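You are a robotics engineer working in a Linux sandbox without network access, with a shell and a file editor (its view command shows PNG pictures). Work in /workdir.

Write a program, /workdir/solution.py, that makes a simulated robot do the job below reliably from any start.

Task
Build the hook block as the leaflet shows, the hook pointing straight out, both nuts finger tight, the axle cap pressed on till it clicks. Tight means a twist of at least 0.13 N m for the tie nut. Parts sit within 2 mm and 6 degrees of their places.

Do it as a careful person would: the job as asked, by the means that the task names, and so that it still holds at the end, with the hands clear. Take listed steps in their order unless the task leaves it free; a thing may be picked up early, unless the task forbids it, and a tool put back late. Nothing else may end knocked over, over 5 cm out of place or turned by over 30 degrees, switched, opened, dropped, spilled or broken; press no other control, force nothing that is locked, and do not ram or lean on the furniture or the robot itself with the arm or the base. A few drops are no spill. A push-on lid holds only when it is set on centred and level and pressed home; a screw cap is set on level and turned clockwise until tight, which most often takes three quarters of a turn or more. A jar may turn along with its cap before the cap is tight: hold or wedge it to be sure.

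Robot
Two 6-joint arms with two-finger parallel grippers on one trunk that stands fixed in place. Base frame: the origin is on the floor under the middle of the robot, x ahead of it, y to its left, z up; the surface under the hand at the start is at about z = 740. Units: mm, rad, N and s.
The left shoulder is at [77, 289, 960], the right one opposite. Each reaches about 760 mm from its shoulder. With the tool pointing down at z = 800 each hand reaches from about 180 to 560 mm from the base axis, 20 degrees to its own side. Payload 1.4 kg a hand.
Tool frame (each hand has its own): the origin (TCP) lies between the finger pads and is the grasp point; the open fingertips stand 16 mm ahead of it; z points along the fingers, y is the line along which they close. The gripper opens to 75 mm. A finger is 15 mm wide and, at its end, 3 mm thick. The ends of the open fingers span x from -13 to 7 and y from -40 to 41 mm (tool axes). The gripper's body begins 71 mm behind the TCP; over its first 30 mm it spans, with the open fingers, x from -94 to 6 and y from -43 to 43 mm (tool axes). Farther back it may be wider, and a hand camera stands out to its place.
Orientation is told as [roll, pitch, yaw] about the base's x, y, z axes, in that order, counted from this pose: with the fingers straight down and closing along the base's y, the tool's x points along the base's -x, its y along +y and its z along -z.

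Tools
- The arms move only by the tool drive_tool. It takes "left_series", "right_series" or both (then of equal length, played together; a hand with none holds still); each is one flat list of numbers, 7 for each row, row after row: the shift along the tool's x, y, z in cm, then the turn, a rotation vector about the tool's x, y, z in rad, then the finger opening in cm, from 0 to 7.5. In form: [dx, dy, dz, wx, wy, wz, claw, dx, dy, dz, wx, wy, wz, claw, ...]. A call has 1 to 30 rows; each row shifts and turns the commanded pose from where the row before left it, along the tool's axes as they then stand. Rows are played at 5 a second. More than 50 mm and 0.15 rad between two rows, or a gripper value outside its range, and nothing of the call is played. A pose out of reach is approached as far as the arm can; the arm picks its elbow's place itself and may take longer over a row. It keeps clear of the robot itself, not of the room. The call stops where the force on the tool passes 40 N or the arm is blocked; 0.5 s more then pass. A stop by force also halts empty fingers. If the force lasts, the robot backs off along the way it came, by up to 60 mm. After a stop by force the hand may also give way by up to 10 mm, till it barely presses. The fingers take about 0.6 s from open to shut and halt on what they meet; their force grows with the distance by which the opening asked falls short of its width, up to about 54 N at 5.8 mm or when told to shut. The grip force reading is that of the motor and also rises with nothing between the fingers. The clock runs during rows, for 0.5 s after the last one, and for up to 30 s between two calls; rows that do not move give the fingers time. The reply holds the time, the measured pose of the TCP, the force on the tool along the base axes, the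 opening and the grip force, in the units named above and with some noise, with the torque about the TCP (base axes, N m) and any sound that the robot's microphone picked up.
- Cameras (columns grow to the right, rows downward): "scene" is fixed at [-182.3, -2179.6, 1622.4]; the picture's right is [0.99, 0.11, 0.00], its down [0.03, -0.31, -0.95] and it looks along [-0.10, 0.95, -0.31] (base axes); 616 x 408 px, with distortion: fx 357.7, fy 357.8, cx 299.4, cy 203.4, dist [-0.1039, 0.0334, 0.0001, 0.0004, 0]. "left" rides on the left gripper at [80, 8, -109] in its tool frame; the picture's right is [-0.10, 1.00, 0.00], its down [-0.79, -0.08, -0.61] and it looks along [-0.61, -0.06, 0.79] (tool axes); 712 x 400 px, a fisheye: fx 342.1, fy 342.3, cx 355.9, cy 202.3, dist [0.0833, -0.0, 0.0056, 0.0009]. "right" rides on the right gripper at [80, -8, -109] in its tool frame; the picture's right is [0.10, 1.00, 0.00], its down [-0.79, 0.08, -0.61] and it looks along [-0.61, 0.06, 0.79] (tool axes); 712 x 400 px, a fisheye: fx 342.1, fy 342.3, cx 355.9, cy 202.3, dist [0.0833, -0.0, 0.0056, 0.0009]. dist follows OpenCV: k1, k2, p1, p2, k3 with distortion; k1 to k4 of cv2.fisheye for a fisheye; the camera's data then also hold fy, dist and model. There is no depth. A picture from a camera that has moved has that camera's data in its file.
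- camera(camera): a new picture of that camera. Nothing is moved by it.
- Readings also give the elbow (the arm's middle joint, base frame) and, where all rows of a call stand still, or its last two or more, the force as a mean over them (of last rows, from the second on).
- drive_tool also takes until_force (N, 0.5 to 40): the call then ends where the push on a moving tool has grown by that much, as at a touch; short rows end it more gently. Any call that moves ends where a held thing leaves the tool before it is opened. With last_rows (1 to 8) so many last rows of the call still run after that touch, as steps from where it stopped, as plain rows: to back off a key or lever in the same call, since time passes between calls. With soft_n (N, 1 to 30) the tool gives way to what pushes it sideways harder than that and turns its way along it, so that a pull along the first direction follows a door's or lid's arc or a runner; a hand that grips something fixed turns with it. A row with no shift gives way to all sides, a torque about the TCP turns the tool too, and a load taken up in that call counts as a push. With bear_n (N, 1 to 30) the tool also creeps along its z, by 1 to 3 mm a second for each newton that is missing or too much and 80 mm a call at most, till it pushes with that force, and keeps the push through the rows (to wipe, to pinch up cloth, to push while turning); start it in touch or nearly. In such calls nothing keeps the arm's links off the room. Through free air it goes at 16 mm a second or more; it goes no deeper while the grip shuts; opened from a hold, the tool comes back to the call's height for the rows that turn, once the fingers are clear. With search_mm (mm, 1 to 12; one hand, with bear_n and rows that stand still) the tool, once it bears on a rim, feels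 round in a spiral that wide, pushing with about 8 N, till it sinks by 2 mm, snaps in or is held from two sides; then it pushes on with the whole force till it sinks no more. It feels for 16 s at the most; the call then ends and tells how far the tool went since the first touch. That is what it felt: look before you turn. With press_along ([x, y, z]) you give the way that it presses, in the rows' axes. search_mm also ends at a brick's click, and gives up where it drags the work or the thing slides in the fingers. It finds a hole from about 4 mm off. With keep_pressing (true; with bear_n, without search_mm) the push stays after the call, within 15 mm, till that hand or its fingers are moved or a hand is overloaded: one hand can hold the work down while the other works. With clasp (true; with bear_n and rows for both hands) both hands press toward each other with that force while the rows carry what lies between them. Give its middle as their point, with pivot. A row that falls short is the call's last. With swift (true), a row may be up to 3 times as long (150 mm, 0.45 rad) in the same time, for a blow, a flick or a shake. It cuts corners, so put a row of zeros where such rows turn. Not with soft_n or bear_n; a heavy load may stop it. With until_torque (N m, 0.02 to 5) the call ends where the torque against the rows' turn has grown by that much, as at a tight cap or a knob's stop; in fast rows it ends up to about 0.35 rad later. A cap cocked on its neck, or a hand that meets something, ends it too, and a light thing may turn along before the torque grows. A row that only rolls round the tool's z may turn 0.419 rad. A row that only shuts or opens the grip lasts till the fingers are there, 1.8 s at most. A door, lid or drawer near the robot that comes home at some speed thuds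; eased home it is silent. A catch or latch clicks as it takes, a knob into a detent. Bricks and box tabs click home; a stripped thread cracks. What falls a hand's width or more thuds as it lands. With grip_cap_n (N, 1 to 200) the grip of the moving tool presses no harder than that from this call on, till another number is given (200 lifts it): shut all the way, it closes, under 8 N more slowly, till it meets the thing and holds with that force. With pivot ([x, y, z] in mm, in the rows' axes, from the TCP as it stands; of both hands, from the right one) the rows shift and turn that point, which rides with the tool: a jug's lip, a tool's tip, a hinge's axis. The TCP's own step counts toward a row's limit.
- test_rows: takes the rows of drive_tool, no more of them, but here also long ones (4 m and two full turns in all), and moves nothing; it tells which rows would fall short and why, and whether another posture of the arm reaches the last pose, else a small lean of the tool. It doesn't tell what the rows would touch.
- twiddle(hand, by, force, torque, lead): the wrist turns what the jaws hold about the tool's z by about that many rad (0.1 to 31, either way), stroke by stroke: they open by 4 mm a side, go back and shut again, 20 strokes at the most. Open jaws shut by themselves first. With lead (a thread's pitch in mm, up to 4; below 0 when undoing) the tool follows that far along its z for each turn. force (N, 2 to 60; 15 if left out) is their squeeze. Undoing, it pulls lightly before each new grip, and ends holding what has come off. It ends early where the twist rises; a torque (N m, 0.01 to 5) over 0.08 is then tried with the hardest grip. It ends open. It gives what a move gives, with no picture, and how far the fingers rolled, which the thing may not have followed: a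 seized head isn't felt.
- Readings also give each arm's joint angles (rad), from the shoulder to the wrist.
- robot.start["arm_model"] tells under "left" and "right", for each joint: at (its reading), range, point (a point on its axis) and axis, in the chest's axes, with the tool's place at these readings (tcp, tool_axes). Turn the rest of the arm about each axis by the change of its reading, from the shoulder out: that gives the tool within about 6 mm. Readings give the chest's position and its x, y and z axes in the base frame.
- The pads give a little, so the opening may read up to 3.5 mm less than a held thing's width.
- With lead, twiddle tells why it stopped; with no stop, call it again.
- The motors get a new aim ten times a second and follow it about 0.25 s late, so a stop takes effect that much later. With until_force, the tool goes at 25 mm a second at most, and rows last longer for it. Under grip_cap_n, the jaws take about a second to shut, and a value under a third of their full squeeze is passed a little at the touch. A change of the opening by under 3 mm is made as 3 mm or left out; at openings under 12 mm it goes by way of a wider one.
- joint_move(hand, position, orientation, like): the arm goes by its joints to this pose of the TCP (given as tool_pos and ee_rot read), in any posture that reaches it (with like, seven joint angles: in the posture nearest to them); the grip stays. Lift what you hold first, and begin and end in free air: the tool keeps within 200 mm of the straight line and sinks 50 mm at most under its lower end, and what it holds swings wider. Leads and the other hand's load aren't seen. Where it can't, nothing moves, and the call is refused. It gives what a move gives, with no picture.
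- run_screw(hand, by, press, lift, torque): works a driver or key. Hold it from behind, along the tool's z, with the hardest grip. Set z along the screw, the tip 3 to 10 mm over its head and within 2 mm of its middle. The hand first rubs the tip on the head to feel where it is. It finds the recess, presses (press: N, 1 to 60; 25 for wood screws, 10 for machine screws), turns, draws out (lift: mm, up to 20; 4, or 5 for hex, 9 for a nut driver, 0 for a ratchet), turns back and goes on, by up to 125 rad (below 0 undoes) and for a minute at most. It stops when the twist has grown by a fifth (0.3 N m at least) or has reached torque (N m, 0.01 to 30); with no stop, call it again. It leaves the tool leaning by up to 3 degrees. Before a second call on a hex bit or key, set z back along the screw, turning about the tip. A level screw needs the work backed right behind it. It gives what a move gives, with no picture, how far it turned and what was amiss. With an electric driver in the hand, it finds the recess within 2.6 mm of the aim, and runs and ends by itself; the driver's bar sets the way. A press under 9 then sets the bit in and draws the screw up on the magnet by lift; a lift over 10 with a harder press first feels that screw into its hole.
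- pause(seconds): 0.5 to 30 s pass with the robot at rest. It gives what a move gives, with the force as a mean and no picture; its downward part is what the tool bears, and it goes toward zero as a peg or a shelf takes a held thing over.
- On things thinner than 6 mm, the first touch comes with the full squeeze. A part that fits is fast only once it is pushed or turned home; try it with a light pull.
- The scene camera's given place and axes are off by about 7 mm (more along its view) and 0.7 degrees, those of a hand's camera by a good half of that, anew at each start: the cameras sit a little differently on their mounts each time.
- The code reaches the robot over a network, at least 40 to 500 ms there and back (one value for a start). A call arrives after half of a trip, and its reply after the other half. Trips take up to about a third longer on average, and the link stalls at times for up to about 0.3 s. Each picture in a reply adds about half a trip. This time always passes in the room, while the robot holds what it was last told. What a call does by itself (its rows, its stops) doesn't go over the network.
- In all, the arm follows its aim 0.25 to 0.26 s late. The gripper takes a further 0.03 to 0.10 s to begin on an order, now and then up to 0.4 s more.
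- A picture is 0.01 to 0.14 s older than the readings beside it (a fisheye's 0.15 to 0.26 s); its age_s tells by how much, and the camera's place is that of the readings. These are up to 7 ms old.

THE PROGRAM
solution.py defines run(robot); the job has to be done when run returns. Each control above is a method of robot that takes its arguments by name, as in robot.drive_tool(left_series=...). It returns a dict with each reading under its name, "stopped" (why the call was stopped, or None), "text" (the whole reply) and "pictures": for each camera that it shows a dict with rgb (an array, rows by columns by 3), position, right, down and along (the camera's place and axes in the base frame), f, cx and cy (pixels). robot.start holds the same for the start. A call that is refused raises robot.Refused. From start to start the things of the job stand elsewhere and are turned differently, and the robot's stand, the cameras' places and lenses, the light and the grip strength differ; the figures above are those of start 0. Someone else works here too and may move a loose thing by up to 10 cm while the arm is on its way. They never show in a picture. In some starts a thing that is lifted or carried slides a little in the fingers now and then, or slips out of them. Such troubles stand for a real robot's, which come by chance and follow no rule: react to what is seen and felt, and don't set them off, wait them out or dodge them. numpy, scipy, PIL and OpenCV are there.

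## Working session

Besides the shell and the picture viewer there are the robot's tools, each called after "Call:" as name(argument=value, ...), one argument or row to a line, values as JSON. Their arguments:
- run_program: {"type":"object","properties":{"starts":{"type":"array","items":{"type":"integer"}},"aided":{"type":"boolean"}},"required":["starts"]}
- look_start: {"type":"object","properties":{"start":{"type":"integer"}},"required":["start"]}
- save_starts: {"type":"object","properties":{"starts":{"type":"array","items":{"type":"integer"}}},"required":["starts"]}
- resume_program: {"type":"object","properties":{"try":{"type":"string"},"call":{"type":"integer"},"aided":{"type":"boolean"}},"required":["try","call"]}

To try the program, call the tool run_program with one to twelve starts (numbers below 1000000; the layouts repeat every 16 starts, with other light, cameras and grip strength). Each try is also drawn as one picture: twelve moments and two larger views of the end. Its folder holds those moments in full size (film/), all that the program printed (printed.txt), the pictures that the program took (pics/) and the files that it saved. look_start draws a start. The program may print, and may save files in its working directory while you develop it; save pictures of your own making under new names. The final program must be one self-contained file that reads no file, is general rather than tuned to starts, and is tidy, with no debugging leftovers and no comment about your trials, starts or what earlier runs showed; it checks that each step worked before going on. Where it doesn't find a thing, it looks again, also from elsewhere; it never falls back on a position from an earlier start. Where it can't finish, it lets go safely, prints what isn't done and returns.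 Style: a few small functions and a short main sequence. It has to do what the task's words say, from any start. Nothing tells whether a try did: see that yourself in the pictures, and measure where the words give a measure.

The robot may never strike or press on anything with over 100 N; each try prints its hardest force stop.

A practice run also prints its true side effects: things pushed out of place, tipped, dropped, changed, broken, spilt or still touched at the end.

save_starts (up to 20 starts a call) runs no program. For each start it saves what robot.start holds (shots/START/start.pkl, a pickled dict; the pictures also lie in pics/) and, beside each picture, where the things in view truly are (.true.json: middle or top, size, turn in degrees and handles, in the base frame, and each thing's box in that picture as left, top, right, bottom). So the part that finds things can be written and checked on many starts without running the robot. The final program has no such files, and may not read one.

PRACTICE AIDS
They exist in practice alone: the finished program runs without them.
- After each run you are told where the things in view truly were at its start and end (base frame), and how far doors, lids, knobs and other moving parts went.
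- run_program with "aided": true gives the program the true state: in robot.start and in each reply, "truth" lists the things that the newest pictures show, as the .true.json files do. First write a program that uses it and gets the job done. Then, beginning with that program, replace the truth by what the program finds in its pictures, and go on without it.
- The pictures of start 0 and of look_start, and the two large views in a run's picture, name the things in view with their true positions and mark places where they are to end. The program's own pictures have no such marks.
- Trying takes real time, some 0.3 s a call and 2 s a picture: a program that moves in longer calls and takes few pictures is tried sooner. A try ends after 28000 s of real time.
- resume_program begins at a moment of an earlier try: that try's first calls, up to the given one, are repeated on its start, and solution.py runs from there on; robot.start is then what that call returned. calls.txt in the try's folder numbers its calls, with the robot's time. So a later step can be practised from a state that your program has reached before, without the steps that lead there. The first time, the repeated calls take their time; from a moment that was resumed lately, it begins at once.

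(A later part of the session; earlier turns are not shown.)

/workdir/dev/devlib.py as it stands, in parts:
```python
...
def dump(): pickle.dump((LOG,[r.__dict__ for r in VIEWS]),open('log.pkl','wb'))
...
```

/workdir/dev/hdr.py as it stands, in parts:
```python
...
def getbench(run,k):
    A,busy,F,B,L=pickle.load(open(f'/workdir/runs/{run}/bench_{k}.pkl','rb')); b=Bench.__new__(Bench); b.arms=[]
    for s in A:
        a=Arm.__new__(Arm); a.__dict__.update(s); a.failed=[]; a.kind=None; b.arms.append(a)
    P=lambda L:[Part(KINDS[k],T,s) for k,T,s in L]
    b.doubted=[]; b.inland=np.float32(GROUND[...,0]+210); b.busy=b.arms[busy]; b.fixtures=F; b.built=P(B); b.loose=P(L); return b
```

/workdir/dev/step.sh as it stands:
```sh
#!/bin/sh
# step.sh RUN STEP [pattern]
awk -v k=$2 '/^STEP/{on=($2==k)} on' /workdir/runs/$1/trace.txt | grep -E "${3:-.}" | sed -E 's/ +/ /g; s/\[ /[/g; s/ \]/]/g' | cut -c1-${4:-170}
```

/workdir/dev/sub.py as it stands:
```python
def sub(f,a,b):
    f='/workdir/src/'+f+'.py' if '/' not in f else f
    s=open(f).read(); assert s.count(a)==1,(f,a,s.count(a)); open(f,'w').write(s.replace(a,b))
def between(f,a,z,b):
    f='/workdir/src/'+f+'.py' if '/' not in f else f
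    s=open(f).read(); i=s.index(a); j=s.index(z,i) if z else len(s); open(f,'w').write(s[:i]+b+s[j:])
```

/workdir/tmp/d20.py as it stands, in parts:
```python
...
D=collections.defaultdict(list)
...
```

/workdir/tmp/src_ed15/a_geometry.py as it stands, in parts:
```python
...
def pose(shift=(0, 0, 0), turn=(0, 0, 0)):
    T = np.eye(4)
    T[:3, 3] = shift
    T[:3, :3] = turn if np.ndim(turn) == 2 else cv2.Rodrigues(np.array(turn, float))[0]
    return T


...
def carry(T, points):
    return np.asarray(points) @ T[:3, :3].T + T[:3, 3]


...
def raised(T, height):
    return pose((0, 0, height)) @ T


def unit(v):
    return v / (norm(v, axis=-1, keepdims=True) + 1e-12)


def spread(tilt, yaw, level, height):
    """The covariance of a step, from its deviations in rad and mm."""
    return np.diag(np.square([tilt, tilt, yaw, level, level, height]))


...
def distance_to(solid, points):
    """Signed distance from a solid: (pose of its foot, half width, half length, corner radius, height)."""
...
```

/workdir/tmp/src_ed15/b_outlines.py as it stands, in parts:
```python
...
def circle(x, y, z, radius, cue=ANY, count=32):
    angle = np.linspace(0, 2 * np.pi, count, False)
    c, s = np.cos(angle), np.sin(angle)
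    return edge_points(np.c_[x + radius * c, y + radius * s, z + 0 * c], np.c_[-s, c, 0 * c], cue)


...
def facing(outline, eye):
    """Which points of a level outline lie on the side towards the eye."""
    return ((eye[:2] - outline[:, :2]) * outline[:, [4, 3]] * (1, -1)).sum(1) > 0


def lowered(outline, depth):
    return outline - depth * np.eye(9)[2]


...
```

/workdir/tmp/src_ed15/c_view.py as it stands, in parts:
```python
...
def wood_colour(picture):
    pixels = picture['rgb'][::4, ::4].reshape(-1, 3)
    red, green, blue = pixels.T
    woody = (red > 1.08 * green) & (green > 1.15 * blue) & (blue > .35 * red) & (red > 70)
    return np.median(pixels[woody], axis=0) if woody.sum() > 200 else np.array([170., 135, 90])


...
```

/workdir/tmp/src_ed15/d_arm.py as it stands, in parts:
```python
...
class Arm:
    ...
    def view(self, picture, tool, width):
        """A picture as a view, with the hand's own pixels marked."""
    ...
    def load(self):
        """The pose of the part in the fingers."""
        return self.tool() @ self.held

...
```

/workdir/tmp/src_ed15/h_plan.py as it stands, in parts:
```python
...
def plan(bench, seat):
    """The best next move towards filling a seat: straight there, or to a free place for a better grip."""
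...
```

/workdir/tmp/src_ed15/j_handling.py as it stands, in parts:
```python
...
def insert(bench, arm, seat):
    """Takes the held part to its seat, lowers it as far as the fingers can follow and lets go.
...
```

```bash
cd /workdir && sh dev/step.sh 048_start209 4 . 200 | head -24; sh dev/step.sh 048_start209 12 . 200 | head -24; sh dev/step.sh 048_start225 4 . 200 | head -20;  sh dev/step.sh 047_start145 4 . 200 | head -20; cat dev/replay.py
```

```text
STEP 4 bush ['219444', '219444']
 plan right 9.6 at [-172. 79. -0.] tilts 0.50 0.50 goal [0. 24. 46.] seats
 locate #203 [-171.9 80.3 -1.2] true-est [0.9 -1.3 1.2] tilt 0/0
 locate #205 [-172.9 81. -3.] true-est [1.9 -2. 3.] tilt 0/0
 press3 #209 tip [-180.2 81. 4.3] load [-172.4 81. 18.3] F [-0.3, -2.8, 5.6] w 37.8 
 jaws0 #210 tip [-182.4 81.7 4.7] load [-174.4 81.7 18.5] F [0.2, -3.7, 4.4] w 22.6 
 took #211 0.46 off [-0.2 -0.7 -0.1 -3.2 0.3 3.4] w 22.6 true-est [13.3 -1.9 26.2] tilt 1/0
 watch #214 jig 0.81 [-0.4 -1.4 -0.5] at [0.6 19.1 94.7] lean [0.1 0.5] moved [0 0 0 0 0 0] true-est [-1.6 -1.1 5.3] tilt 0/0
 watch #219 jig 0.80 [-0.4 0. -0.4] at [-0.1 24.7 77.5] lean [0. -0.1] moved [0 0 0 0 0 0] true-est [-0.9 -0.6 5.5] tilt 0/0
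 watch #224 jig 0.79 [0.2 -0.3 0.] at [-0.2 24.6 78.3] lean [-0.2 -0.1] moved [0 0 0 0 0 0] true-est [-0.8 -0.5 5.7] tilt 0/0
 stir0.7 #225 tip [-5.8 27.6 78.4] load [0.4 24.3 70.4] F [-3.1, -1.3, 0.3] w 22.6 
 shift[0 0 -4] #226 tip [-6.5 27.4 74.8] load [-0.3 24.1 66.8] F [3.5, 2.7, 2.1] w 22.6 
 watch #227 jig 0.77 [0.2 0. 0.2] at [-0. 24.3 67.1] lean [-0.1 -0.2] moved [0 0 0 0 0 0] true-est [-1. -0.3 4.9] tilt 0/0
 shift[0. 0. -21.1] #228 tip [-6. 28. 54.7] load [0.3 24.7 46.8] F [1.3, -0.4, 0.3] w 22.6 
 jaws38.0 #229 tip [-6.9 27.6 53.3] load [-0.7 24.3 45.4] F [2.6, 1.5, -0.5] w 37.8 
 inspect #232 0.43 [-0. 0. -1.] lean [-0.2 -0.] yaw -0.0 true-est [0. 0. 0.] tilt 0/0
CHECKPOINT 5 call 232
STEP 12 nut ['235588', '235588']
 plan right 11.6 at [-175. -371. -0.] tilts 0.65 0.65 goal [0. 78. 76.] seats
 locate #483 [-178.8 -372.2 -0.8] true-est [3.8 0.2 0.8] tilt 0/0
 locate #485 [-179.6 -372.8 -2.2] true-est [4.6 0.8 2.2] tilt 0/0
 press3 #489 tip [-186.6 -373.2 6.] load [-184.4 -372.9 4.6] F [4.0, 1.6, 9.9] w 33.2 
 jaws0 #490 tip [-186.8 -373.9 6.3] load [-184.6 -373.6 4.9] F [2.6, -1.0, 10.9] w 18.6 
 took #491 0.29 off [-0.1 0.1 0. -4.1 -0.6 2.] w 18.6 true-est [17.3 1.6 25.] tilt 1/1
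 watch #494 jig 0.82 [-0.8 0. -0.] at [0.2 77.2 106.2] lean [-0.4 0.5] moved [-1 0 1 0 0 0] true-est [0.8 -0.2 4.8] tilt 2/1
 watch #499 jig 0.83 [0.1 -0.3 0.] at [0. 77.8 87.4] lean [-0.2 -0.3] moved [-1 0 1 0 0 0] true-est [1. 0.3 4.6] tilt 1/0
 stir0.7 #500 tip [-2.6 85.1 88.3] load [0.6 78.3 80.1] F [1.4, 0.3, -0.3] w 18.6 
 shift[0 0 -4] #501 tip [-3.8 84.3 84.8] load [-0.6 77.5 76.7] F [-2.8, -0.8, 1.5] w 18.6 
 watch #502 jig 0.84 [-0.1 0.1 0.4] at [-0.6 77.7 77.] lean [0. -0.3] moved [-1 0 1 0 0 0] true-est [1.6 0.3 5.] tilt 1/0
 shift[0. 0. -1.] #503 tip [-3.9 84.3 84.8] load [-0.8 77.5 76.6] F [-1.3, 0.2, 1.1] w 18.6 
 press3 #504 tip [-5.5 84.9 79.1] load [-2.4 78.3 70.8] F [-4.4, -4.0, 5.7] w 18.6 
 jaws33.0 #505 tip [-3.2 86. 75.8] load [-0. 79.3 67.6] F [0.9, -0.1, -0.6] w 32.5 
 inspect #508 0.46 [-0. -0.1 -0.9] lean [-0. -0.1] yaw -0.4 true-est [0. 0. 0.] tilt 0/0
CHECKPOINT 13 call 508
STEP 4 bush ['211468', '211468']
 plan right 9.5 at [-171. 79. 0.] tilts 0.50 0.50 goal [0. 24. 46.] seats
 locate #212 [-172.2 79.3 -0.8] true-est [1.2 -0.3 0.8] tilt 0/0
 locate #214 [-172.1 80.2 -1.3] true-est [1.1 -1.2 1.3] tilt 0/0
 press3 #220 tip [-179.2 80.2 3.7] load [-171.4 80.1 17.7] F [-1.2, -4.1, 5.5] w 38.0 
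 jaws0 #221 tip [-179.4 81.8 3.7] load [-171.6 81.7 17.7] F [0.4, -2.3, 5.7] w 22.8 
 took #222 0.45 off [0.2 -0.1 0.1 -0.5 -0.4 -0.3] w 22.4 true-est [8.9 -0.4 22.6] tilt 1/0
 watch #225 jig 0.80 [-0.4 -1.8 0.2] at [0.2 21.5 95.9] lean [-0.5 0.4] moved [0 0 1 0 0 0] true-est [-0.2 0.4 1.1] tilt 1/1
 watch #230 jig 0.82 [-0.3 -0.2 -0.1] at [-1. 23.6 77.1] lean [0.1 -0.1] moved [0 0 1 0 0 0] true-est [-0. 0.5 0.9] tilt 0/0
 watch #235 jig 0.85 [0.1 -0.1 0.1] at [-0.1 23.7 76.9] lean [-0.1 0.2] moved [0 0 1 0 0 0] true-est [0.1 0.3 1.1] tilt 0/0
 stir0.7 #236 tip [-4.6 27.3 75.1] load [0.7 23.7 71.8] F [0.3, 0.3, -0.4] w 22.4 
 shift[0 0 -4] #237 tip [-5.7 27.6 73.8] load [-0.3 23.9 70.5] F [3.9, 1.1, 4.2] w 22.4 
 watch #238 jig 0.82 [0.3 -0.3 0.2] at [0. 23.7 70.7] lean [0. 0.1] moved [0 0 1 0 0 0] true-est [-0. 0.3 1.3] tilt 0/0
 stir1.3 #239 tip [-4.5 26.8 70.4] load [0.9 23.2 67.1] F [-2.2, -2.3, -0.3] w 22.4 
 shift[0 0 -2] #240 tip [-4.6 26.5 69.5] load [0.8 22.9 66.2] F [1.3, -0.1, 0.5] w 22.4 
 watch #241 jig 0.84 [-0.4 0.3 -0.2] at [0. 23.2 65.9] lean [-0.2 0.4] moved [0 0 0 0 0 0] true-est [-0. 0.7 1.1] tilt 1/0
 shift[0. 0. -19.9] #242 tip [-5.8 27.2 49.9] load [-0.5 23.6 46.5] F [-0.5, -1.1, 0.2] w 22.4 
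 jaws38.0 #243 tip [-5.8 27.6 49.7] load [-0.4 24. 46.3] F [-2.3, -1.3, 0.1] w 37.6 
 inspect #246 0.55 [-0. 0.1 -1.1] lean [-0.1 0.] yaw 0.0 true-est [0. 0. 0.] tilt 0/0
CHECKPOINT 5 call 246
STEP 4 bush ['212356', '212356']
 plan right 9.6 at [-171. 80. 0.] tilts 0.50 0.50 goal [0. 24. 46.] seats
 locate #192 [-171.3 80. -1.1] true-est [0.3 -1. 1.1] tilt 0/0
 locate #194 [-172.8 81. -2.7] true-est [1.8 -2. 2.7] tilt 0/0
 press3 #200 tip [-181.1 81.3 4.3] load [-173.2 81.2 18.1] F [-0.7, -2.6, 6.5] w 38.0 
 jaws0 #201 tip [-181.4 81. 4.4] load [-173.4 80.9 18.2] F [4.8, 2.3, 4.6] w 22.8 
 took #202 0.46 off [-0.3 -0.5 -0.1 -2. 0. -1.1] w 22.8 true-est [13.1 1.1 21.1] tilt 1/1
 watch #205 jig 0.75 [-0.1 -1. -0.7] at [-1. 20.1 95.1] lean [0.6 0.9] moved [0 0 0 0 0 0] true-est [-2.1 -1.2 0.9] tilt 2/1
 watch #210 jig 0.70 [-1.3 0.3 0.] at [-1. 24.5 77.] lean [-0.2 -0.2] moved [0 0 0 0 0 0] true-est [-1. -0.5 1.] tilt 1/0
 watch #215 jig 0.72 [-1.1 0.4 -0.6] at [-0.8 24.5 76.1] lean [0.1 0.2] moved [0 0 0 0 0 0] true-est [-1.3 -0.6 -0.1] tilt 1/0
 watch #220 jig 0.74 [-0.5 0.1 0.2] at [-0.1 23.9 77.] lean [-0.1 -0.1] moved [0 0 0 0 0 0] true-est [-0.9 -0.9 1.] tilt 1/0
 stir0.7 #221 tip [-7.4 28. 75.3] load [-0.1 23.9 71.9] F [0.6, 0.4, 1.0] w 22.8 
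 shift[0 0 -4] #222 tip [-7.1 28.8 72.5] load [0.2 24.6 69.2] F [-1.5, -0.4, 1.4] w 22.8 
 watch #223 jig 0.73 [0.1 -0.4 0.2] at [0.6 24.3 69.4] lean [-0.2 -0.1] moved [0 0 0 0 0 0] true-est [-0.5 -1.3 1.6] tilt 1/0
 stir1.3 #224 tip [-6.6 28.2 70.3] load [0.7 24.1 66.9] F [-1.0, 0.4, -0.6] w 22.8 
 shift[0 0 -2] #225 tip [-6.6 28.1 69.5] load [0.6 24. 66.1] F [0.1, 0.0, 0.9] w 22.8 
 watch #226 jig 0.74 [-0.2 0.2 0.] at [0.6 24.2 66.2] lean [-0.3 -0.1] moved [0 0 0 0 0 0] true-est [-0.6 -1.2 0.8] tilt 1/0
 shift[0. 0. -20.2] #227 tip [-7.3 28.8 50.5] load [-0. 24.8 47.2] F [-0.3, 0.4, 1.6] w 22.8 
 jaws38.0 #228 tip [-7.1 28.7 50.1] load [0.2 24.6 46.8] F [-0.2, 0.3, 1.5] w 37.8 
 inspect #231 0.43 [-0. -0.1 -0.2] lean [-0.1 -0.] yaw -0.0 true-est [0. -1. 0.] tilt 0/0
# replay.py RUN 'sx,sy,sz' ... : replays the calibration filter on a logged run; prints prediction errors
exec(open('/workdir/dev/hdr.py').read())
import hashlib
run=sys.argv[1]; variants=[eval(v) for v in sys.argv[2:]]
LOG,VS=pickle.load(open(f'/workdir/runs/{run}/log.pkl','rb'))
trace=open(f'/workdir/runs/{run}/trace.txt').read()
marks=[int(trace.split(f'CHECKPOINT {i} call ')[1].split()[0]) for i in range(15) if f'CHECKPOINT {i} call ' in trace]
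blocks=[getbench(run,k).block() for k in range(len(marks))]
jig=[t for d in VS for t in (d['truth'] or []) if t['name']=='studded cheek'][0]; J=np.array([*jig['centre'][:2],740.]); JT=pose(J,(0,0,np.radians(jig['yaw']+90)))
D0=Arm.DOUBT.copy(); RES={}
for side in('right','left'):
    old=[a for a in getbench(run,0).arms if a.side==side][0]; snaps=[]; last=None
    for c in LOG:
        if side+'_joint angles' in c[4]: last=c[4]
        if c[2]=='camera' and c[3]['camera']==side:
            snaps.append((c[1],np.array(last[side+'_joint angles'])[JOINTS],pose(last[side+'_tool_pos'],Rotation.from_euler('xyz',last[side+'_ee_rot']).as_matrix())@DOWN))
    U={}
    for d in VS:
        if d['side']==side: U.setdefault(hashlib.md5(d['picture']['rgb']).digest(),[]).append(d)
    U=list(U.values()); assert len(U)==len(snaps),(len(U),len(snaps))
    arms=[]
    for v in variants:
        a=Arm.__new__(Arm); a.__dict__.update(old.__dict__); D=D0.copy(); D[24:27,24:27]=np.diag(np.square(v[:3])); a.DOUBT=a.doubt=D; a.state=np.zeros(33); a.q_seen=snaps[0][1]; arms.append(a)
    def pic(k): p=dict(U[k][0]['picture']); p['rgb']=cv2.imdecode(p['rgb'],1); return p
    P=[pic(k) for k in range(9)]
    order=np.argsort([-spot_jig(old.view(P[k],U[k][0]['tool'],OPEN))[1] for k in range(6)])
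    for a in arms:
        def L(k): n,q,r=snaps[k]; return a.learn(a.view(P[k],a.tool(q,r),OPEN),q,JIG_SOLIDS)
        for k in (*order,6,7,8): L(k)
        a.doubt=a.DOUBT/4
        for k in (7,6,8,*order): L(k)
    for k in range(9,len(U)):
        d=U[k][0]; n,q,r=snaps[k]; tag=d['tag'].split()[0]; block=blocks[max(i for i,m in enumerate(marks) if m<=n)]
        learns=tag in('align','enter','inspect','peek','sound','straddle','touch')
        if not learns and tag!='locate': continue
        p=pic(k); item=d['item']; truth=None
        if item and tag!='inspect':
            kind=KINDS[item[0]]; c=carry(item[1],(-1.8,-40,28) if kind is CROSSHEAD else (0,0,kind.bodies[0][4]/2)); key=kind.name.split()[-1]
            T=[carry(inv(JT),t['centre']) for t in d['truth'] or [] if (t['name'].split()[-1]==key or t['name'].split()[0]==key in('crosshead','spacer')) and t['name']!='studded cheek']
            if T: truth=min(T,key=lambda t:norm(t-c))
        for i,a in enumerate(arms):
            tool=a.tool(q,r)
            if learns:
                v=a.view(p,tool,d['width'])
                if tag=='peek': a.doubt=a.doubt+a.DOUBT/100*variants[i][3]
                m=a.learn(v,q,block+(KINDS[item[0]].solids(item[1]) if item else []))
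                if m>.35 and norm(q-a.__dict__.get('qq',0))>.3: RES.setdefault((side,'jig',i),[]).append(norm(gap(tool,v.T@inv(a.mount))[3:]))
                a.qq=q; cam=v.T
            else: cam=tool@a.mount
            if truth is not None:
                e=truth-carry(cam@inv(d['T']),c)
                if tag=='locate' and norm(e)<30: RES.setdefault((side,'loc',i),[]).append(norm(e))
                if tag=='align' and kind is CHEEK and item[1][2,3]<90: RES.setdefault((side,'cheek',i),[]).append(norm(e[:2]))
    for what in('jig','loc','cheek'):
        if (side,what,0) in RES: print(run,side.ljust(5),what.ljust(5),'n%2d'%len(RES[side,what,0]),' | '.join('%.1f %4.1f'%(np.mean(RES.get((side,what,i),[0])),np.max(RES.get((side,what,i),[0]))) for i in range(len(arms))),*([a.state[24:27].round(0) for a in arms[1:]] if what=='loc' else []))
```

```bash
cd /workdir; for x in "048_start205 0" "048_start253 0" "048_start215 3" "048_start212 3" "043_start71 3"; do echo "== $x"; sh dev/step.sh $x 'plan|locate|press3|took|watch' 170 | head -9; done
```

```text
== 048_start205 0
 plan left 6.1 at [-98. 186. 16.] tilts 0.19 0.20 goal [0. 24. 32.] seats
 locate #40 [-96.9 185.3 16.7] true-est [-0.1 1.7 -1.2] tilt 0/1
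 locate #42 [-97. 185.3 16.6] true-est [-0. 1.7 -1.1] tilt 0/1
 press3 #46 tip [-97.4 183.7 15.3] load [-97.4 186.7 31.] F [0.1, 0.1, 1.3] w 52.0 
 took #48 0.56 off [-0.1 -1.2 0. -1.6 -0.3 0.2] w 36.0 true-est [-0.1 3.3 30.1] tilt 0/1
 watch #51 jig 0.78 [-0.1 -0.3 0.9] at [-0.4 23.4 95.2] lean [0.3 1.6] moved [0 -1 0 0 0 1] true-est [0.4 2.6 3.3] tilt 1/2
 watch #56 jig 0.78 [0.4 1.2 -0.4] at [0.6 26.4 76.6] lean [-0.2 -0.6] moved [0 -1 0 0 0 0] true-est [0.4 2.6 2.9] tilt 2/1
 watch #61 jig 0.82 [-0.1 -0.6 0.2] at [-1.3 24.3 76.6] lean [1.1 0.2] moved [1 -1 0 0 0 0] true-est [0.2 2.7 2.9] tilt 2/1
 watch #66 jig 0.76 [0.2 0.6 -0.2] at [0.2 24.4 75.6] lean [-0.4 -0.2] moved [0 -1 0 0 0 0] true-est [-0.1 2.6 2.9] tilt 2/0
== 048_start253 0
 plan left 6.3 at [-97. 187. 16.] tilts 0.19 0.20 goal [0. 24. 32.] seats
 locate #40 [-97.4 186. 16.6] true-est [0.4 1. -1.1] tilt 0/1
 locate #42 [-97.7 185.6 17.2] true-est [0.7 1.4 -1.7] tilt 0/1
 press3 #48 tip [-98.8 183. 15.5] load [-98.9 186. 31.2] F [-1.6, 1.7, 1.5] w 52.0 
 took #50 0.59 off [-0.1 -1.7 0. -2.1 -0.1 0.3] w 36.4 true-est [0.6 3.7 30.] tilt 0/1
 watch #53 jig 0.83 [0.1 0.5 0.7] at [-0.8 23.3 97.4] lean [-0.5 0.9] moved [0 -1 0 0 0 0] true-est [-0.2 2.6 3.1] tilt 1/1
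 watch #58 jig 0.85 [-0.2 -0.4 -0.1] at [0.1 24.5 76.6] lean [-0.2 -0.2] moved [0 -1 0 0 0 0] true-est [-0.1 2.5 2.9] tilt 2/0
 watch #61 jig 0.81 [0.2 -0.3 0.8] at [1.2 23.8 71.6] lean [-0.4 -0.1] moved [0 -1 0 0 0 0] true-est [-0.2 2.2 2.9] tilt 2/0
 watch #64 jig 0.79 [0.2 0.2 0.3] at [1.3 23.5 71.6] lean [-0.5 0.2] moved [0 -1 0 0 0 0] true-est [0.7 2.5 2.9] tilt 2/1
== 048_start215 3
 plan left 6.0 at [134. 339. 1.] tilts 0.22 0.40 goal [0. 24. 46.] seats
 locate #152 [132.6 338.7 1.1] true-est [-0.9 0.3 2.4] tilt 10/10
 locate #154 [132.4 337.8 1.6] true-est [-0.7 1.2 1.9] tilt 10/11
 press3 #159 tip [135.2 337.4 0.1] load [137.6 363.3 -9.4] F [-0.3, 0.2, 3.1] w 51.9 
 took #161 0.58 off [-0.3 -1.4 0.3 -3.5 -0.1 0.6] w 36.5 true-est [-3. 0.3 30.1] tilt 11/9
 watch #164 jig 0.64 [0.5 1.7 0.5] at [-1.3 25.7 96.4] lean [-0.6 -0.5] moved [0 0 0 0 0 0] true-est [-0.7 3.3 3.1] tilt 2/1
 watch #169 jig 0.66 [-0.8 -0.7 0.4] at [0.2 22.7 77.3] lean [-0. 0.7] moved [0 0 0 0 0 0] true-est [-0.2 2.2 2.2] tilt 1/1
 watch #174 jig 0.67 [-0.1 -0. 0.1] at [0.9 24.8 77.] lean [0.1 -0.1] moved [0 0 0 0 0 0] true-est [0.1 2.2 2.5] tilt 2/0
 watch #179 jig 0.67 [0.4 0.6 -0.] at [0.7 24.7 79.2] lean [-0.2 -0.2] moved [0 0 0 0 0 0] true-est [0.3 3.3 2.3] tilt 2/0
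== 048_start212 3
 plan left 6.9 at [-64. 373. -1.] tilts 0.39 0.40 goal [0. 24. 46.] seats
 locate #188 [-63.8 371.8 -0.8] true-est [-0.2 1.2 0.3] tilt 0/1
 locate #190 [-63.5 371.8 -0.8] true-est [-0.5 1.3 0.3] tilt 0/1
 press3 #196 tip [-60.3 371.8 1.8] load [-54.2 347.1 -9.1] F [-2.5, 0.8, 4.7] w 52.0 
 took #198 0.56 off [0.6 0.5 -0.3 0.6 0.3 -0.2] w 36.4 true-est [-0.3 -0. 27.2] tilt 0/1
 watch #201 jig 0.58 [0.1 -0.1 -0.] at [0.7 23.3 95.] lean [0.6 -0.3] moved [0 0 -1 0 0 0] true-est [0.3 -0.3 0.5] tilt 0/1
 watch #206 jig 0.65 [0.2 0. -0.3] at [0.8 24.4 76.5] lean [-0.6 -0.] moved [0 0 0 0 0 0] true-est [0.2 0.6 0.] tilt 1/1
 watch #211 jig 0.64 [-0.2 0.1 -0.2] at [-0.9 23.8 77.] lean [0.3 -0.1] moved [0 0 0 0 0 0] true-est [-0.1 0.2 0.5] tilt 0/0
 watch #216 jig 0.64 [0.1 0.2 0.] at [-0.7 24.6 76.4] lean [0.3 -0.2] moved [0 0 0 0 0 0] true-est [-0.3 0.5 0.1] tilt 0/0
== 043_start71 3
 plan left 5.9 at [133. 339. 1.] tilts 0.21 0.40 goal [0. 24. 46.] seats
 locate #153 [132.1 337.1 1.8] true-est [-0.3 1.9 1.8] tilt 10/11
 locate #155 [132.3 336.4 1.8] true-est [-0.5 2.6 1.8] tilt 10/11
 press3 #161 tip [135.9 336.3 -0.2] load [145.6 359.9 -10.9] F [-2.6, 0.0, 4.8] w 52.0 
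 took #163 0.55 off [-0.1 -0.7 0. -1.2 -0.6 0.2] w 35.8 true-est [-3. 1.9 28.7] tilt 11/10
 watch #166 jig 0.54 [0.3 0.6 0.3] at [0.5 25. 98.3] lean [0.1 0.4] moved [0 0 0 0 0 0] true-est [-0.5 4. 3.2] tilt 1/0
 watch #171 jig 0.66 [0. 0.3 -0.] at [0.5 24.7 77.6] lean [-0.2 0.1] moved [0 0 0 0 0 0] true-est [-0.5 3.3 2.9] tilt 1/0
 watch #176 jig 0.63 [0.1 -0. 0.1] at [0.2 23.9 77.4] lean [-0.3 0.1] moved [0 0 0 0 0 0] true-est [-0.2 4.1 3.1] tilt 1/0
 watch #179 jig 0.61 [0.1 -0.1 0.5] at [0.1 23.7 71.3] lean [-0.3 0.2] moved [0 0 0 0 0 0] true-est [-0.1 4.3 3.2] tilt 1/0
```

```bash
cd /workdir && cat > tmp/d21.py <<'E'
# collects take views with the true centre of the held part in the camera's frame
exec(open('/workdir/dev/hdr.py').read())
OUT=[]
for run in sorted(glob.glob('/workdir/runs/04[1-8]_start*')):
    run=run.split('/')[-1]
    try: LOG,VS=pickle.load(open(f'/workdir/runs/{run}/log.pkl','rb'))
    except Exception: continue
    jig=[t for d in VS for t in (d['truth'] or []) if t['name']=='studded cheek']
    if not jig: continue
    jig=jig[0]; JT=pose((*jig['centre'][:2],740.),(0,0,np.radians(jig['yaw']+90)))
    hue={s:np.median([wood_colour(dict(rgb=cv2.imdecode(d['picture']['rgb'],1))) for d in [d for d in VS if d['side']==s][:9]] or [np.ones(3)],axis=0) for s in('left','right')}
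    for i,d in enumerate(VS):
        if 'held' not in d: continue
        kind=KINDS[d['item'][0]]
        if kind not in (WASHER,BUSH,NUT,SPACER,CAP): continue
        C=[]; key=kind.name.split()[-1]; mid=(0,0,kind.bodies[0][4]/2); first=None
        for e in VS[i+1:i+5]:
            if not e['tag'].startswith('align'): break
            c=carry(e['item'][1],mid)
            T=[carry(inv(JT),t['centre']) for t in e['truth'] or [] if (t['name'].split()[-1]==key or t['name'].split()[0]==key=='spacer')]
            if T:
                t=min(T,key=lambda t:norm(t-c))
                if norm(t-c)<12: C.append(carry(inv(e['T']),t)); first=first or e
        if len(C)>=2 and np.ptp(C,axis=0).max()<2.5:
            keep=lambda d:{k:d[k] for k in d if k!='truth'}
            OUT.append(dict(run=run,kind=d['item'][0],take=keep(d),watch=keep(first),before=VS[i-1]['item'][1],true=np.mean(C,0),hue=hue[d['side']]))
pickle.dump(OUT,open('/workdir/tmp/takes.pkl','wb')); print(len(OUT))
E
time python3 tmp/d21.py
cat > tmp/d22.py <<'E'
exec(open('/workdir/dev/hdr.py').read())
OUT=pickle.load(open('/workdir/tmp/takes.pkl','rb'))
def mk(d,hue):
    p=dict(d['picture']); p['rgb']=cv2.imdecode(p['rgb'],1)
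    class A: mount=d['mount']
    A.hue=hue
    return Arm.view(A,p,d['tool'],d['width'])
def stats(kind,outline=None,show=False):
    R=[]
    for o in OUT:
        if KINDS[o['kind']] is not kind: continue
        d=o['take']; v=o.get('v') or mk(d,o['hue']); o['v']=v; mid=(0,0,kind.bodies[0][4]/2)
        T0=d['tool']@d['held']; true=carry(v.T,o['true']); sight=unit(true-v.T[:3,3])
        G=pose(true-carry(T0,mid))@T0
        T,m,_=v.fit(outline or kind.outline,G,spread(.025,.04,6,6),search=10)
        tilt=np.arcsin((inv(T0)@d['tool'])[2,0].clip(-1,1))
        R.append(((carry(T0,mid)-true)@sight,(carry(T,mid)-true)@sight,m,tilt,o['before'][2,3],np.degrees(np.arccos(o['before'][2,2].clip(-1,1)))))
        if show and abs(R[-1][0])>2.5: print('   ',o['run'],d['n'],np.round(R[-1],2))
    R=np.array(R); print(kind.name,len(R),'used',np.percentile(R[:,0],[0,5,25,50,75,95,100]).round(1),'free',np.percentile(R[:,1],[0,5,25,50,75,95,100]).round(1),'match %.2f'%R[:,2].mean())
    for a,b in((-1,-.4),(-.4,-.1),(-.1,.1),(.1,.3),(.3,.5),(.5,.7),(.7,1)):
        k=(R[:,3]>a)&(R[:,3]<=b)
        if k.any(): print('      tilt',a,b,k.sum(),'used %.1f+-%.1f free %.1f+-%.1f'%(R[k,0].mean(),R[k,0].std(),R[k,1].mean(),R[k,1].std()))
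    return R
if __name__=='__main__':
    for kind in (WASHER,BUSH,NUT,SPACER,CAP): stats(kind,show=True)
E
python3 tmp/d22.py
```

```text
545
    041_start51 48 [-2.85  0.95  0.47 -0.78  9.09 25.25]
    041_start55 49 [ 4.5   1.71  0.59 -0.38  1.89 10.64]
    041_start58 50 [ 3.92  2.71  0.61 -0.17 15.43  0.79]
    041_start61 51 [ 5.53  2.52  0.75 -0.36 15.4   0.89]
    042_start65 51 [ 2.95  1.35  0.72 -0.6   9.98 38.76]
    042_start69 51 [ 4.58  2.47  0.64 -0.39 13.95  1.27]
    042_start71 50 [ 4.76  2.68  0.65 -0.38  0.85 10.48]
    043_start71 163 [ 4.9   1.86  0.58 -0.39  1.77 10.59]
    043_start74 50 [ 3.01  2.22  0.52 -0.18 15.96  1.03]
    043_start77 52 [ 2.94  0.8   0.64 -0.17 16.    0.71]
    043_start79 237 [ 2.52  2.04  0.62 -0.4   4.09 11.46]
    047_start125 50 [ 4.05  2.68  0.68 -0.17 15.25  0.21]
    047_start141 50 [ 3.98  2.42  0.59 -0.18 15.97  0.27]
    047_start173 48 [ 2.83  0.29  0.58 -0.18 16.09  0.74]
    047_start77 51 [ 3.03  2.3   0.6  -0.18 15.96  0.72]
    048_start205 48 [ 3.76  2.8   0.57 -0.18 16.58  0.61]
    048_start215 161 [ 3.69  0.87  0.64 -0.37  1.63 10.63]
    048_start221 52 [ 2.61  1.28  0.65 -0.17 16.08  0.91]
    048_start253 50 [ 3.88  2.07  0.61 -0.17 17.24  0.78]
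washer 171 used [-2.8 -1.1 -0.1  0.5  0.9  3.8  5.5] free [-1.8 -0.2  0.7  1.3  1.9  2.5  3. ] match 0.60
      tilt -1 -0.4 75 used 0.0+-0.9 free 1.3+-0.8
      tilt -0.4 -0.1 68 used 1.2+-1.7 free 1.3+-1.0
      tilt -0.1 0.1 22 used 0.8+-0.4 free 1.0+-0.7
      tilt 0.1 0.3 6 used 1.0+-0.7 free 1.3+-1.0
    048_start209 211 [ 5.46  0.2   0.47  0.51 -3.02  0.18]
bush 115 used [-1.9 -1.   0.   0.4  0.7  1.2  5.5] free [-3.1 -1.8 -0.1  0.4  0.9  1.9  4.9] match 0.57
      tilt -1 -0.4 9 used -0.9+-0.6 free -1.0+-1.2
      tilt -0.4 -0.1 44 used -0.0+-0.5 free 0.2+-1.4
      tilt -0.1 0.1 35 used 0.9+-0.3 free 0.5+-0.6
      tilt 0.1 0.3 19 used 0.4+-0.3 free 0.6+-0.9
      tilt 0.5 0.7 8 used 1.4+-1.6 free 1.2+-1.5
    041_start51 902 [-3.37  0.26  0.26 -0.6  -0.3   0.17]
    043_start76 527 [-2.55 -1.81  0.61  0.   -0.09  0.03]
    043_start84 533 [-5.99 -5.01  0.76  0.    0.04  0.06]
    047_start149 454 [-2.98 -0.32  0.56 -0.75 -1.06  0.51]
    048_start209 491 [ 4.7  -0.13  0.36  0.65 -2.21  0.06]
nut 106 used [-6.  -1.5 -0.3  0.4  0.8  1.4  4.7] free [-5.  -2.1 -0.4  0.4  1.1  1.6  2.2] match 0.53
      tilt -1 -0.4 10 used -1.4+-0.9 free -0.4+-1.0
      tilt -0.4 -0.1 25 used -0.2+-0.6 free -0.8+-1.4
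      tilt -0.1 0.1 52 used 0.5+-1.2 free 0.7+-1.1
      tilt 0.1 0.3 12 used 0.1+-0.7 free 0.3+-0.7
      tilt 0.3 0.5 1 used -0.2+-0.0 free -0.5+-0.0
      tilt 0.5 0.7 6 used 1.5+-1.5 free 0.7+-0.8
    042_start64 335 [ 3.22  1.06  0.52  0.24 -1.57  0.84]
    043_start72 358 [ 2.99  1.47  0.63  0.24 -1.22  0.69]
    043_start77 365 [ 3.17  2.81  0.59  0.24 -2.47  0.59]
    047_start145 337 [ 3.16  1.27  0.62 -0.2   0.06  0.21]
    048_start215 326 [ 2.64  0.84  0.65 -0.   -1.57  0.59]
spacer 105 used [-2.1 -1.6 -0.5  0.6  1.4  2.4  3.2] free [-3.  -1.8 -1.   0.2  0.7  1.5  2.8] match 0.63
      tilt -1 -0.4 26 used -0.8+-0.8 free -0.9+-0.9
      tilt -0.4 -0.1 14 used -0.0+-1.2 free -0.8+-1.2
      tilt -0.1 0.1 43 used 0.9+-0.9 free 0.4+-0.7
      tilt 0.1 0.3 20 used 1.7+-0.8 free 0.6+-1.1
      tilt 0.5 0.7 2 used -1.3+-0.2 free 0.7+-0.0
    048_start205 526 [-2.75 -2.51  0.63  0.26  0.33  0.28]
axle cap 48 used [-2.7 -1.3  0.1  0.4  0.7  1.2  1.4] free [-2.5 -1.3 -0.8  0.6  1.1  1.5  2. ] match 0.63
      tilt -1 -0.4 3 used -1.4+-0.2 free -1.2+-0.3
      tilt -0.4 -0.1 6 used 0.4+-0.4 free 1.1+-0.3
      tilt -0.1 0.1 21 used 0.7+-0.3 free 1.1+-0.4
      tilt 0.1 0.3 16 used -0.0+-0.8 free -0.9+-0.6
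      tilt 0.5 0.7 2 used 0.3+-0.4 free 0.2+-1.2
real	0m17.130s
user	0m10.513s
sys	0m2.676s
```

```bash
cd /workdir && cat > tmp/d23.py <<'E'
exec(open('/workdir/tmp/d22.py').read().split("if __name__")[0])
def make(R,H,zt=2.8,d=2.6):
    def o(eye):
        rim, hole = circle(0, 0, zt, R, (0, 0, 0), 48), circle(0, 0, zt, H, (0, 0, 0), 24)
        near, far = facing(rim, eye), ~facing(hole, eye)
        return np.vstack([rim, hole, lowered(rim[near], d), lowered(hole[far], d)])
    return o
for R,H in (19,8.45),(18.85,8.45),(18.8,8.45),(18.8,8.55),(18.75,8.6):
    print(R,H,end=' '); stats(WASHER,make(R,H))
E
python3 tmp/d23.py | grep -v tilt
cat >> tmp/d20.py <<'E'
print('----')
M={'washer':74,'bush':74,'sheave':74,'axle':74,'spacer':83,'nut':83,'drilled':83,'crosshead':16}
for kind,R in D.items():
    for r in R:
        if r[2] and M[kind]-r[4]<np.hypot(4.6,1.5*r[3]): print('WOULD',kind,r[0],r[1],'off %.1f depth %.1f'%(r[3],M[kind]-r[4]),r[7])
E
python3 tmp/d20.py | grep WOULD; grep -n "_TOP *=\|_TOP, " src/b_*.py
```

```text
19 8.45 washer 171 used [-2.8 -1.1 -0.1  0.5  0.9  3.8  5.5] free [-1.8 -0.2  0.7  1.3  1.9  2.5  3. ] match 0.60
18.85 8.45 washer 171 used [-2.8 -1.1 -0.1  0.5  0.9  3.8  5.5] free [-1.8 -0.9  0.   0.5  1.2  1.9  2.6] match 0.59
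18.8 8.45 washer 171 used [-2.8 -1.1 -0.1  0.5  0.9  3.8  5.5] free [-2.  -1.2 -0.2  0.3  0.9  1.7  2.2] match 0.59
18.8 8.55 washer 171 used [-2.8 -1.1 -0.1  0.5  0.9  3.8  5.5] free [-1.8 -1.  -0.1  0.4  1.   1.9  3.1] match 0.57
18.75 8.6 washer 171 used [-2.8 -1.1 -0.1  0.5  0.9  3.8  5.5] free [-2.1 -1.1 -0.2  0.2  0.8  1.7  3.1] match 0.56
WOULD washer 042_start65 0 off 2.1 depth 4.9 stir0.7
WOULD washer 048_start215 3 off 2.8 depth 6.2 stir0.7
WOULD sheave 041_start50 5 off 1.7 depth 5.1 stir1.3
WOULD sheave 043_start72 5 off 3.2 depth 5.5 stir0.7
WOULD sheave 047_start77 2 off 0.8 depth 4.7 stir0.7
WOULD sheave 048_start212 2 off 2.1 depth 5.2 stir0.7
WOULD sheave 048_start221 2 off 2.1 depth 5.0 stir0.7
WOULD axle 042_start68 13 off 1.1 depth 4.9 stir0.7
7:CHEEK_TOP, BLOCK_TOP, AXLE_TOP, STUD_TOP = 16.0, 66.0, 74.0, 83.0
```

```bash
cd /workdir && cat > tmp/ed17.py <<'E'
import sys; sys.path.insert(0,'/workdir/dev')
from sub import sub
sub('f_parts',"circle(0, 0, 2.8, 19, (0, 0, not close), 48)","circle(0, 0, 2.8, 19 - .2 * close, (0, 0, not close), 48)")
sub('j_handling',"    flush = standing and abs(offset[2]) < 4 and abs(part.T[2, 2]) > .98\n",
"    flush = standing and part.T[2, 2] > .995 and part.T[2, 3] < 8 and min(0, part.T[2, 3]) - 4 < offset[2] < 4\n")
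sub('j_handling',"""        if not seen or T[2, 2] < .96 or norm(T[:2, 3] - (0, seat.y)) > 5:
            return False
        if T[2, 3] < seat.mouth - 4.6:
""","""        aside = norm(T[:2, 3] - (0, seat.y))
        if not seen or T[2, 2] < .96 or aside > 5:
            return False
        if seat.mouth - T[2, 3] > max(4.6, 2.2 * aside):
""")
E
python3 tmp/ed17.py; cat src/h_plan.py; grep -n "def in_sight" -A12 src/g_finding.py; grep -n "def gone" -A12 src/g_finding.py
```

```text
# ---------------------------------------------------------------- planning

TABLE = (pose((0, 0, -52)), 2000, 2000, 0, 50)
HOVER = 55.0
RELAY = 6.0
WRIST, CAMERA = (-44, 0, -200, 1), (80, 0, -109, 1)


@functools.cache
def hand_points(openings):
    """Points on the underside of the hand, with the fingers at these openings."""
    slices = finger_slices()
    layers = [a + (b - a) * share for a, b in zip(slices, slices[1:]) for share in (0, .25, .5, .75)]
    finger = np.vstack([np.linspace(layer[k], layer[k + 2], int((layer[2, 0] - layer[0, 0]) / 10) + 2)
                        for layer in layers for k in (0, 1)])
    body = itertools.product(range(-94, 7, 10), range(-45, 46, 10), [-55])
    back = [(x, y, z) for x, z in ((-94, -100), (-130, -130), (-130, -200)) for y in (-45, 0, 45)]
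    camera = [(x, y, z) for x, z in ((60, -92), (73, -94), (86, -98), (94, -112), (102, -126), (102, -145))
              for y in range(-26, 27, 13)]
    return np.vstack([(finger + (0, opening / 2, 0)) * (1, side, 1) for opening in openings for side in (1, -1)]
                     + [*body, *back, *camera])


def crowding(tools, openings, solids):
    """A cost for how near the hand is to the solids at each tool pose; endless where it would hit one."""
    cost = np.zeros(len(tools))
    for solid in solids:
        close = np.flatnonzero(distance_to(solid, tools[:, :3, 3]) < 150)
        for near in np.array_split(close, len(close) // 200 + 1):
            points = hand_points(openings) @ tools[near, :3, :3].swapaxes(1, 2) + tools[near, None, :3, 3] + (0, 0, 3)
            room = distance_to(solid, points).min(1)
            cost[near] += np.where(room < 1.5, np.inf, 2 * np.exp(-room / 4))
    return cost


def blindness(tools, solids):
    """A cost for the tool poses on the way to which the camera would not see past the solids."""
    sight = np.linspace(tools @ (0, 0, TIP - 5, 1), raised(tools, 40) @ CAMERA, 20)[3:, ..., :3]
    return 4 * np.any([distance_to(solid, sight).min(0) < 6 for solid in solids], axis=0)


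def strain(arm, tools):
    """A cost for how awkward each tool pose, and one above it, is for the arm; endless out of reach."""
    poses = np.array([tools, raised(tools, 35)])
    q, reached = arm.solve(poses)
    spare = np.minimum(q - arm.range[:, 0], arm.range[:, 1] - q)
    cost = (np.exp(-spare / .1).sum(-1) + np.exp((.9 - q[..., 2]) / .2) + np.exp((q[..., 2] - 2.6) / .08)).mean(0)
    for point, nearest in (WRIST, 265), (CAMERA, 178):
        cost += np.exp((nearest - (inv(arm.base) @ tools @ point)[:, 0]) / 15)
    cost += sum(10 * np.exp(-norm(q[0] - bad, axis=1) / .4) for bad in arm.failed)
    reached = reached.all(0)
    for frames in *(inv(arm.base) @ poses[:, reached]), *arm.chain(q[:, reached])[0]:
        cost[reached] += crowding(frames, (OPEN,), [BEAM])
    return np.where(reached, cost + 5 * (1 + tools[:, 2, 2]) + 5 * abs(tools[:, 2, 1]), np.inf)


def rate(arm, kind, poses, solids, held=False):
    """The cost of holding a part at each of these poses with each of its grips, or as it is held now."""
    grips, widths = (inv(arm.held)[None], [arm.span]) if held else (kind.grips, kind.widths)
    tools = poses.reshape(-1, 1, 4, 4) @ grips
    near = norm(tools[..., :3, 3] - carry(arm.base, arm.points[1]), axis=2) < 800
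    cost = np.where(near & (tools[..., 2, 2] < -.4) & (abs(tools[..., 2, 1]) < .6), 0., np.inf)
    if np.isfinite(cost).any():
        cost[cost == 0] = strain(arm, tools[cost == 0])
    for k, width in enumerate(widths):
        possible = np.isfinite(cost[:, k])
        if possible.any():
            cost[possible, k] += crowding(tools[possible, k], (width - 2, width + kind.spare), [TABLE, *solids])
    return cost.reshape(poses.shape[:-2] + (-1,))


@dataclasses.dataclass
class Seat:
    """A part's place in the block, and the height at which it enters its shaft or hole."""
    kind: Kind
    y: float
    z: float
    mouth: float

    def pose(self):
        return pose((0, self.y, self.z))

    def holds(self, part):
        """Whether a part sits as deep and as level as it should; nuts and the cap are only set on."""
        slack = 3 if self.kind in (NUT, CAP) else 1
        return part.T[2, 3] < self.z + 1.7 * slack and norm(part.T[:2, 2]) < .06 * slack

    def releases(self):
        """The poses at which the part can be let go, and a cost for how far it then slides."""
        heights = np.unique(np.maximum(self.mouth - np.array([7, 15, 28, 42, 70]), self.z))
        poses = np.concatenate([raised(self.pose(), z - self.z) @ self.kind.alike for z in heights])
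        return poses, (poses[:, 2, 3] - self.z) / 25


@dataclasses.dataclass
class Move:
    """An arm takes a part, with its tool at part.T @ reach, and carries it by a grip to a goal."""
    cost: float
    arm: Arm
    part: Part
    reach: np.ndarray
    grip: int
    goal: np.ndarray
    seats: bool


def free_places(bench, kind, middle):
    """Poses in which a part can be set down on the table, the nearest to a point first, each with its like poses."""
    grid = np.mgrid[-160:180:40, -340:350:40, 0:1].reshape(3, -1).T
    grid = grid[norm(grid[:, :2] - middle[:2], axis=1).argsort()]
    turns = np.concatenate([kind.turned(way)[::2] for way in kind.stands])
    poses = (np.array([pose(place) for place in grid])[:, None] @ turns).reshape(-1, 4, 4)
    points = np.vstack([carry(T, rectangle(x, y, 0, z, ANY, 12)[:, :3]) for T, x, y, _, top in kind.bodies for z in (0, top)])
    points = (points @ poses[:, :3, :3].swapaxes(1, 2) + poses[:, None, :3, 3]) * (1, 1, 0)
    room = np.min([distance_to(solid, points + (0, 0, solid[0][2, 3])).min(1) for solid in bench.solids()], axis=0)
    inland = View.sample(bench.inland, (points - GROUND[0, 0])[..., 1::-1] / CELL).min(1)
    return poses[(room > 12) & (inland > 20)][:min(18 * len(turns), 3000 // len(kind.alike)), None] @ kind.alike


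def relays(bench, kind, puts):
    """Free places, and for each arm the cost of setting a part down there with each grip and going on from there."""
    places = free_places(bench, kind, carry(bench.arms[0].base, (380, 0, 0)))
    rates = {arm: rate(arm, kind, places, bench.solids()) for arm in bench.arms}
    carrying = {arm: puts[arm].min(0) for arm in bench.arms}
    for _ in range(3):
        onward = RELAY + np.min([(rates[arm].min(1) + carrying[arm]).min(1) for arm in bench.arms], axis=0)
        costs = {arm: (rates[arm] + onward[:, None, None]).reshape(-1, len(kind.grips)) for arm in bench.arms}
        carrying = {arm: np.minimum(carrying[arm], costs[arm].min(0)) for arm in bench.arms}
    return places.reshape(-1, 4, 4), costs


def plan(bench, seat):
    """The best next move towards filling a seat: straight there, or to a free place for a better grip."""
    kind, (goals, slides) = seat.kind, seat.releases()
    unsure = np.where(kind.exact, 70 * (1 + kind.grips[:, 2, 2]) ** 2, np.inf)
    puts = {arm: rate(arm, kind, goals, bench.solids(kind)) + slides[:, None] + unsure for arm in bench.arms}
    parts = [part for part in bench.loose if part.kind is kind and part.score > SURE * bool(bench.known(kind))]
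    askew = (norm(kind.holds[:, :2, 2], axis=1, keepdims=True) / .15) ** 3
    takes = {(arm, part): rate(arm, kind, part.T @ kind.holds, bench.solids(part)) + bench.awkward(arm, part) + askew
             + blindness(part.T @ kind.holds[:, None] @ kind.grips, bench.block()) + 6 * ~kind.exact
             for arm in bench.arms for part in parts}

    def moves(goals, costs, seats):
        for (arm, part), take in takes.items():
            take = np.where((askew > .01) & seats, np.inf, take)
            total = take.min(0) + costs[arm]
            goal, grip = np.unravel_index(total.argmin(), total.shape)
            reach = kind.holds[take[:, grip].argmin()] @ kind.grips[grip]
            yield Move(total.min(), arm, part, reach, grip, goals[goal], seats)

    best = min(moves(goals, puts, True), key=lambda move: move.cost)
    if best.cost > RELAY + 2 + min(take.min() for take in takes.values()):
        best = min(best, *moves(*relays(bench, kind, puts), False), key=lambda move: move.cost)
    return best


def handiest(bench, costs_for, name):
    """Makes way for the arm with the least of some costs. Returns it and the index of that cost."""
    costs = {arm: costs_for(arm) + .3 * (arm is not bench.busy) for arm in bench.arms}
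    arm = min(costs, key=lambda arm: costs[arm].min())
    if not np.isfinite(costs[arm].min()):
        raise Trouble(f'{name} is out of reach')
    return bench.use(arm), costs[arm].argmin()


def best_goal(bench, arm, goals, costs=0):
    """The goal that is the easiest to reach, as the part now lies in the fingers."""
    costs = costs + rate(arm, arm.kind, goals, bench.solids(), held=True)[:, 0]
    if not np.isfinite(costs.min()):
        raise Trouble(f'the {arm.kind.name} lies badly in the fingers')
    return goals[costs.argmin()]
76:def in_sight(view, part, solids):
77-    points = carry(part.T, np.vstack([points for _, points in part.look.marks]))
78-    return norm(view.T[:3, 3] - part.middle()) < 400 and view.shows(points, solids).mean() > .6
79-
80-
81-def gone(part, views, solids):
82-    """Whether the views show a part's place, and none of them shows the part there."""
83-    scores = [match(view, part, part.look.doubt(), solids).score for view in views if in_sight(view, part, solids)]
84-    return bool(scores) and max(scores) < .25
85-
86-
87-def ground_share(views, colour):
88-    """For each cell of the ground, the share of the views that show it in this colour."""
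81:def gone(part, views, solids):
82-    """Whether the views show a part's place, and none of them shows the part there."""
83-    scores = [match(view, part, part.look.doubt(), solids).score for view in views if in_sight(view, part, solids)]
84-    return bool(scores) and max(scores) < .25
85-
86-
87-def ground_share(views, colour):
88-    """For each cell of the ground, the share of the views that show it in this colour."""
89-    free = np.array([view.sample(view.free, view.ground) for view in views])
90-    hits = np.array([view.has(colour, view.ground) for view in views])
91-    return (hits * free).sum(0) / (free.sum(0) + .1)
92-
93-
```

```bash
cd /workdir && cat > tmp/ed18.py <<'E'
import sys; sys.path.insert(0,'/workdir/dev')
from sub import sub
sub('h_plan','''def blindness(tools, solids):
    """A cost for the tool poses on the way to which the camera would not see past the solids."""
''','''def blindness(arm, tools, solids):
    """A cost for the tool poses on the way to which the camera would not see past the solids or the robot's base."""
    solids = [*solids, (arm.base @ BEAM[0], *BEAM[1:])]
''')
sub('h_plan',"blindness(part.T @ kind.holds","blindness(arm, part.T @ kind.holds")
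E
python3 tmp/ed18.py; grep -n "blindness" src/*.py; cat > tmp/d24.py <<'E'
exec(open('/workdir/dev/hdr.py').read())
new=blindness
def old(arm,tools,solids):
    sight = np.linspace(tools @ (0, 0, TIP - 5, 1), raised(tools, 40) @ CAMERA, 20)[3:, ..., :3]
    return 4 * np.any([distance_to(solid, sight).min(0) < 6 for solid in solids], axis=0)
for run in sys.argv[1:]:
    for k,seat in enumerate(SEATS):
        try: b=getbench(run,k)
        except Exception: continue
        if not any(p.kind is seat.kind and (inv(b.arms[0].base)@p.T)[0,3]<270 for p in b.loose): continue
        out=[]
        for blindness in (old,new):
            m=plan(b,seat); T=m.part.T@m.reach
            out.append('%s %.1f at %s tilt %.2f %s'%(m.arm.side,m.cost,(inv(m.arm.base)@m.part.T)[:2,3].round(),np.arcsin(-T[2,0]),m.seats))
        print(run,k,seat.kind.name,out[0],'' if out[0]==out[1] else '=> '+out[1])
E
timeout 550 python3 tmp/d24.py 043_start79 048_start209 048_start212 042_start70 042_start74 042_start69 048_start204
```

```text
src/h_plan.py:36:def blindness(arm, tools, solids):
src/h_plan.py:141:             + blindness(arm, part.T @ kind.holds[:, None] @ kind.grips, bench.block()) + 6 * ~kind.exactTraceback (most recent call last):
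  File "/workdir/tmp/d24.py", line 13, in <module>
    m=plan(b,seat); T=m.part.T@m.reach
  File "/workdir/src/h_plan.py", line 137, in plan
    puts = {arm: rate(arm, kind, goals, bench.solids(kind)) + slides[:, None] + unsure for arm in bench.arms}
                 ~~~~^^^^^^^^^^^^^^^^^^^^^^^^^^^^^^^^^^^^^^
  File "/workdir/src/h_plan.py", line 65, in rate
    cost[cost == 0] = strain(arm, tools[cost == 0])
                      ~~~~~~^^^^^^^^^^^^^^^^^^^^^^^
  File "/workdir/src/h_plan.py", line 46, in strain
    q, reached = arm.solve(poses)
                 ~~~~~~~~~^^^^^^^
  File "/workdir/src/d_arm.py", line 83, in solve
    T = self.true_pose(q)
  File "/workdir/src/d_arm.py", line 65, in true_pose
    true = self.chain(q + s[12:18] + s[18:24] * lever + s[27:] * fading)[0]
                      ~~~~~~~~~~~~~~~~~~~~~~~~~~~~~~~~^~~~~~~~~~~~~~~~~
ValueError: operands could not be broadcast together with shapes (2,1080,6) (2,1080,3) 
```

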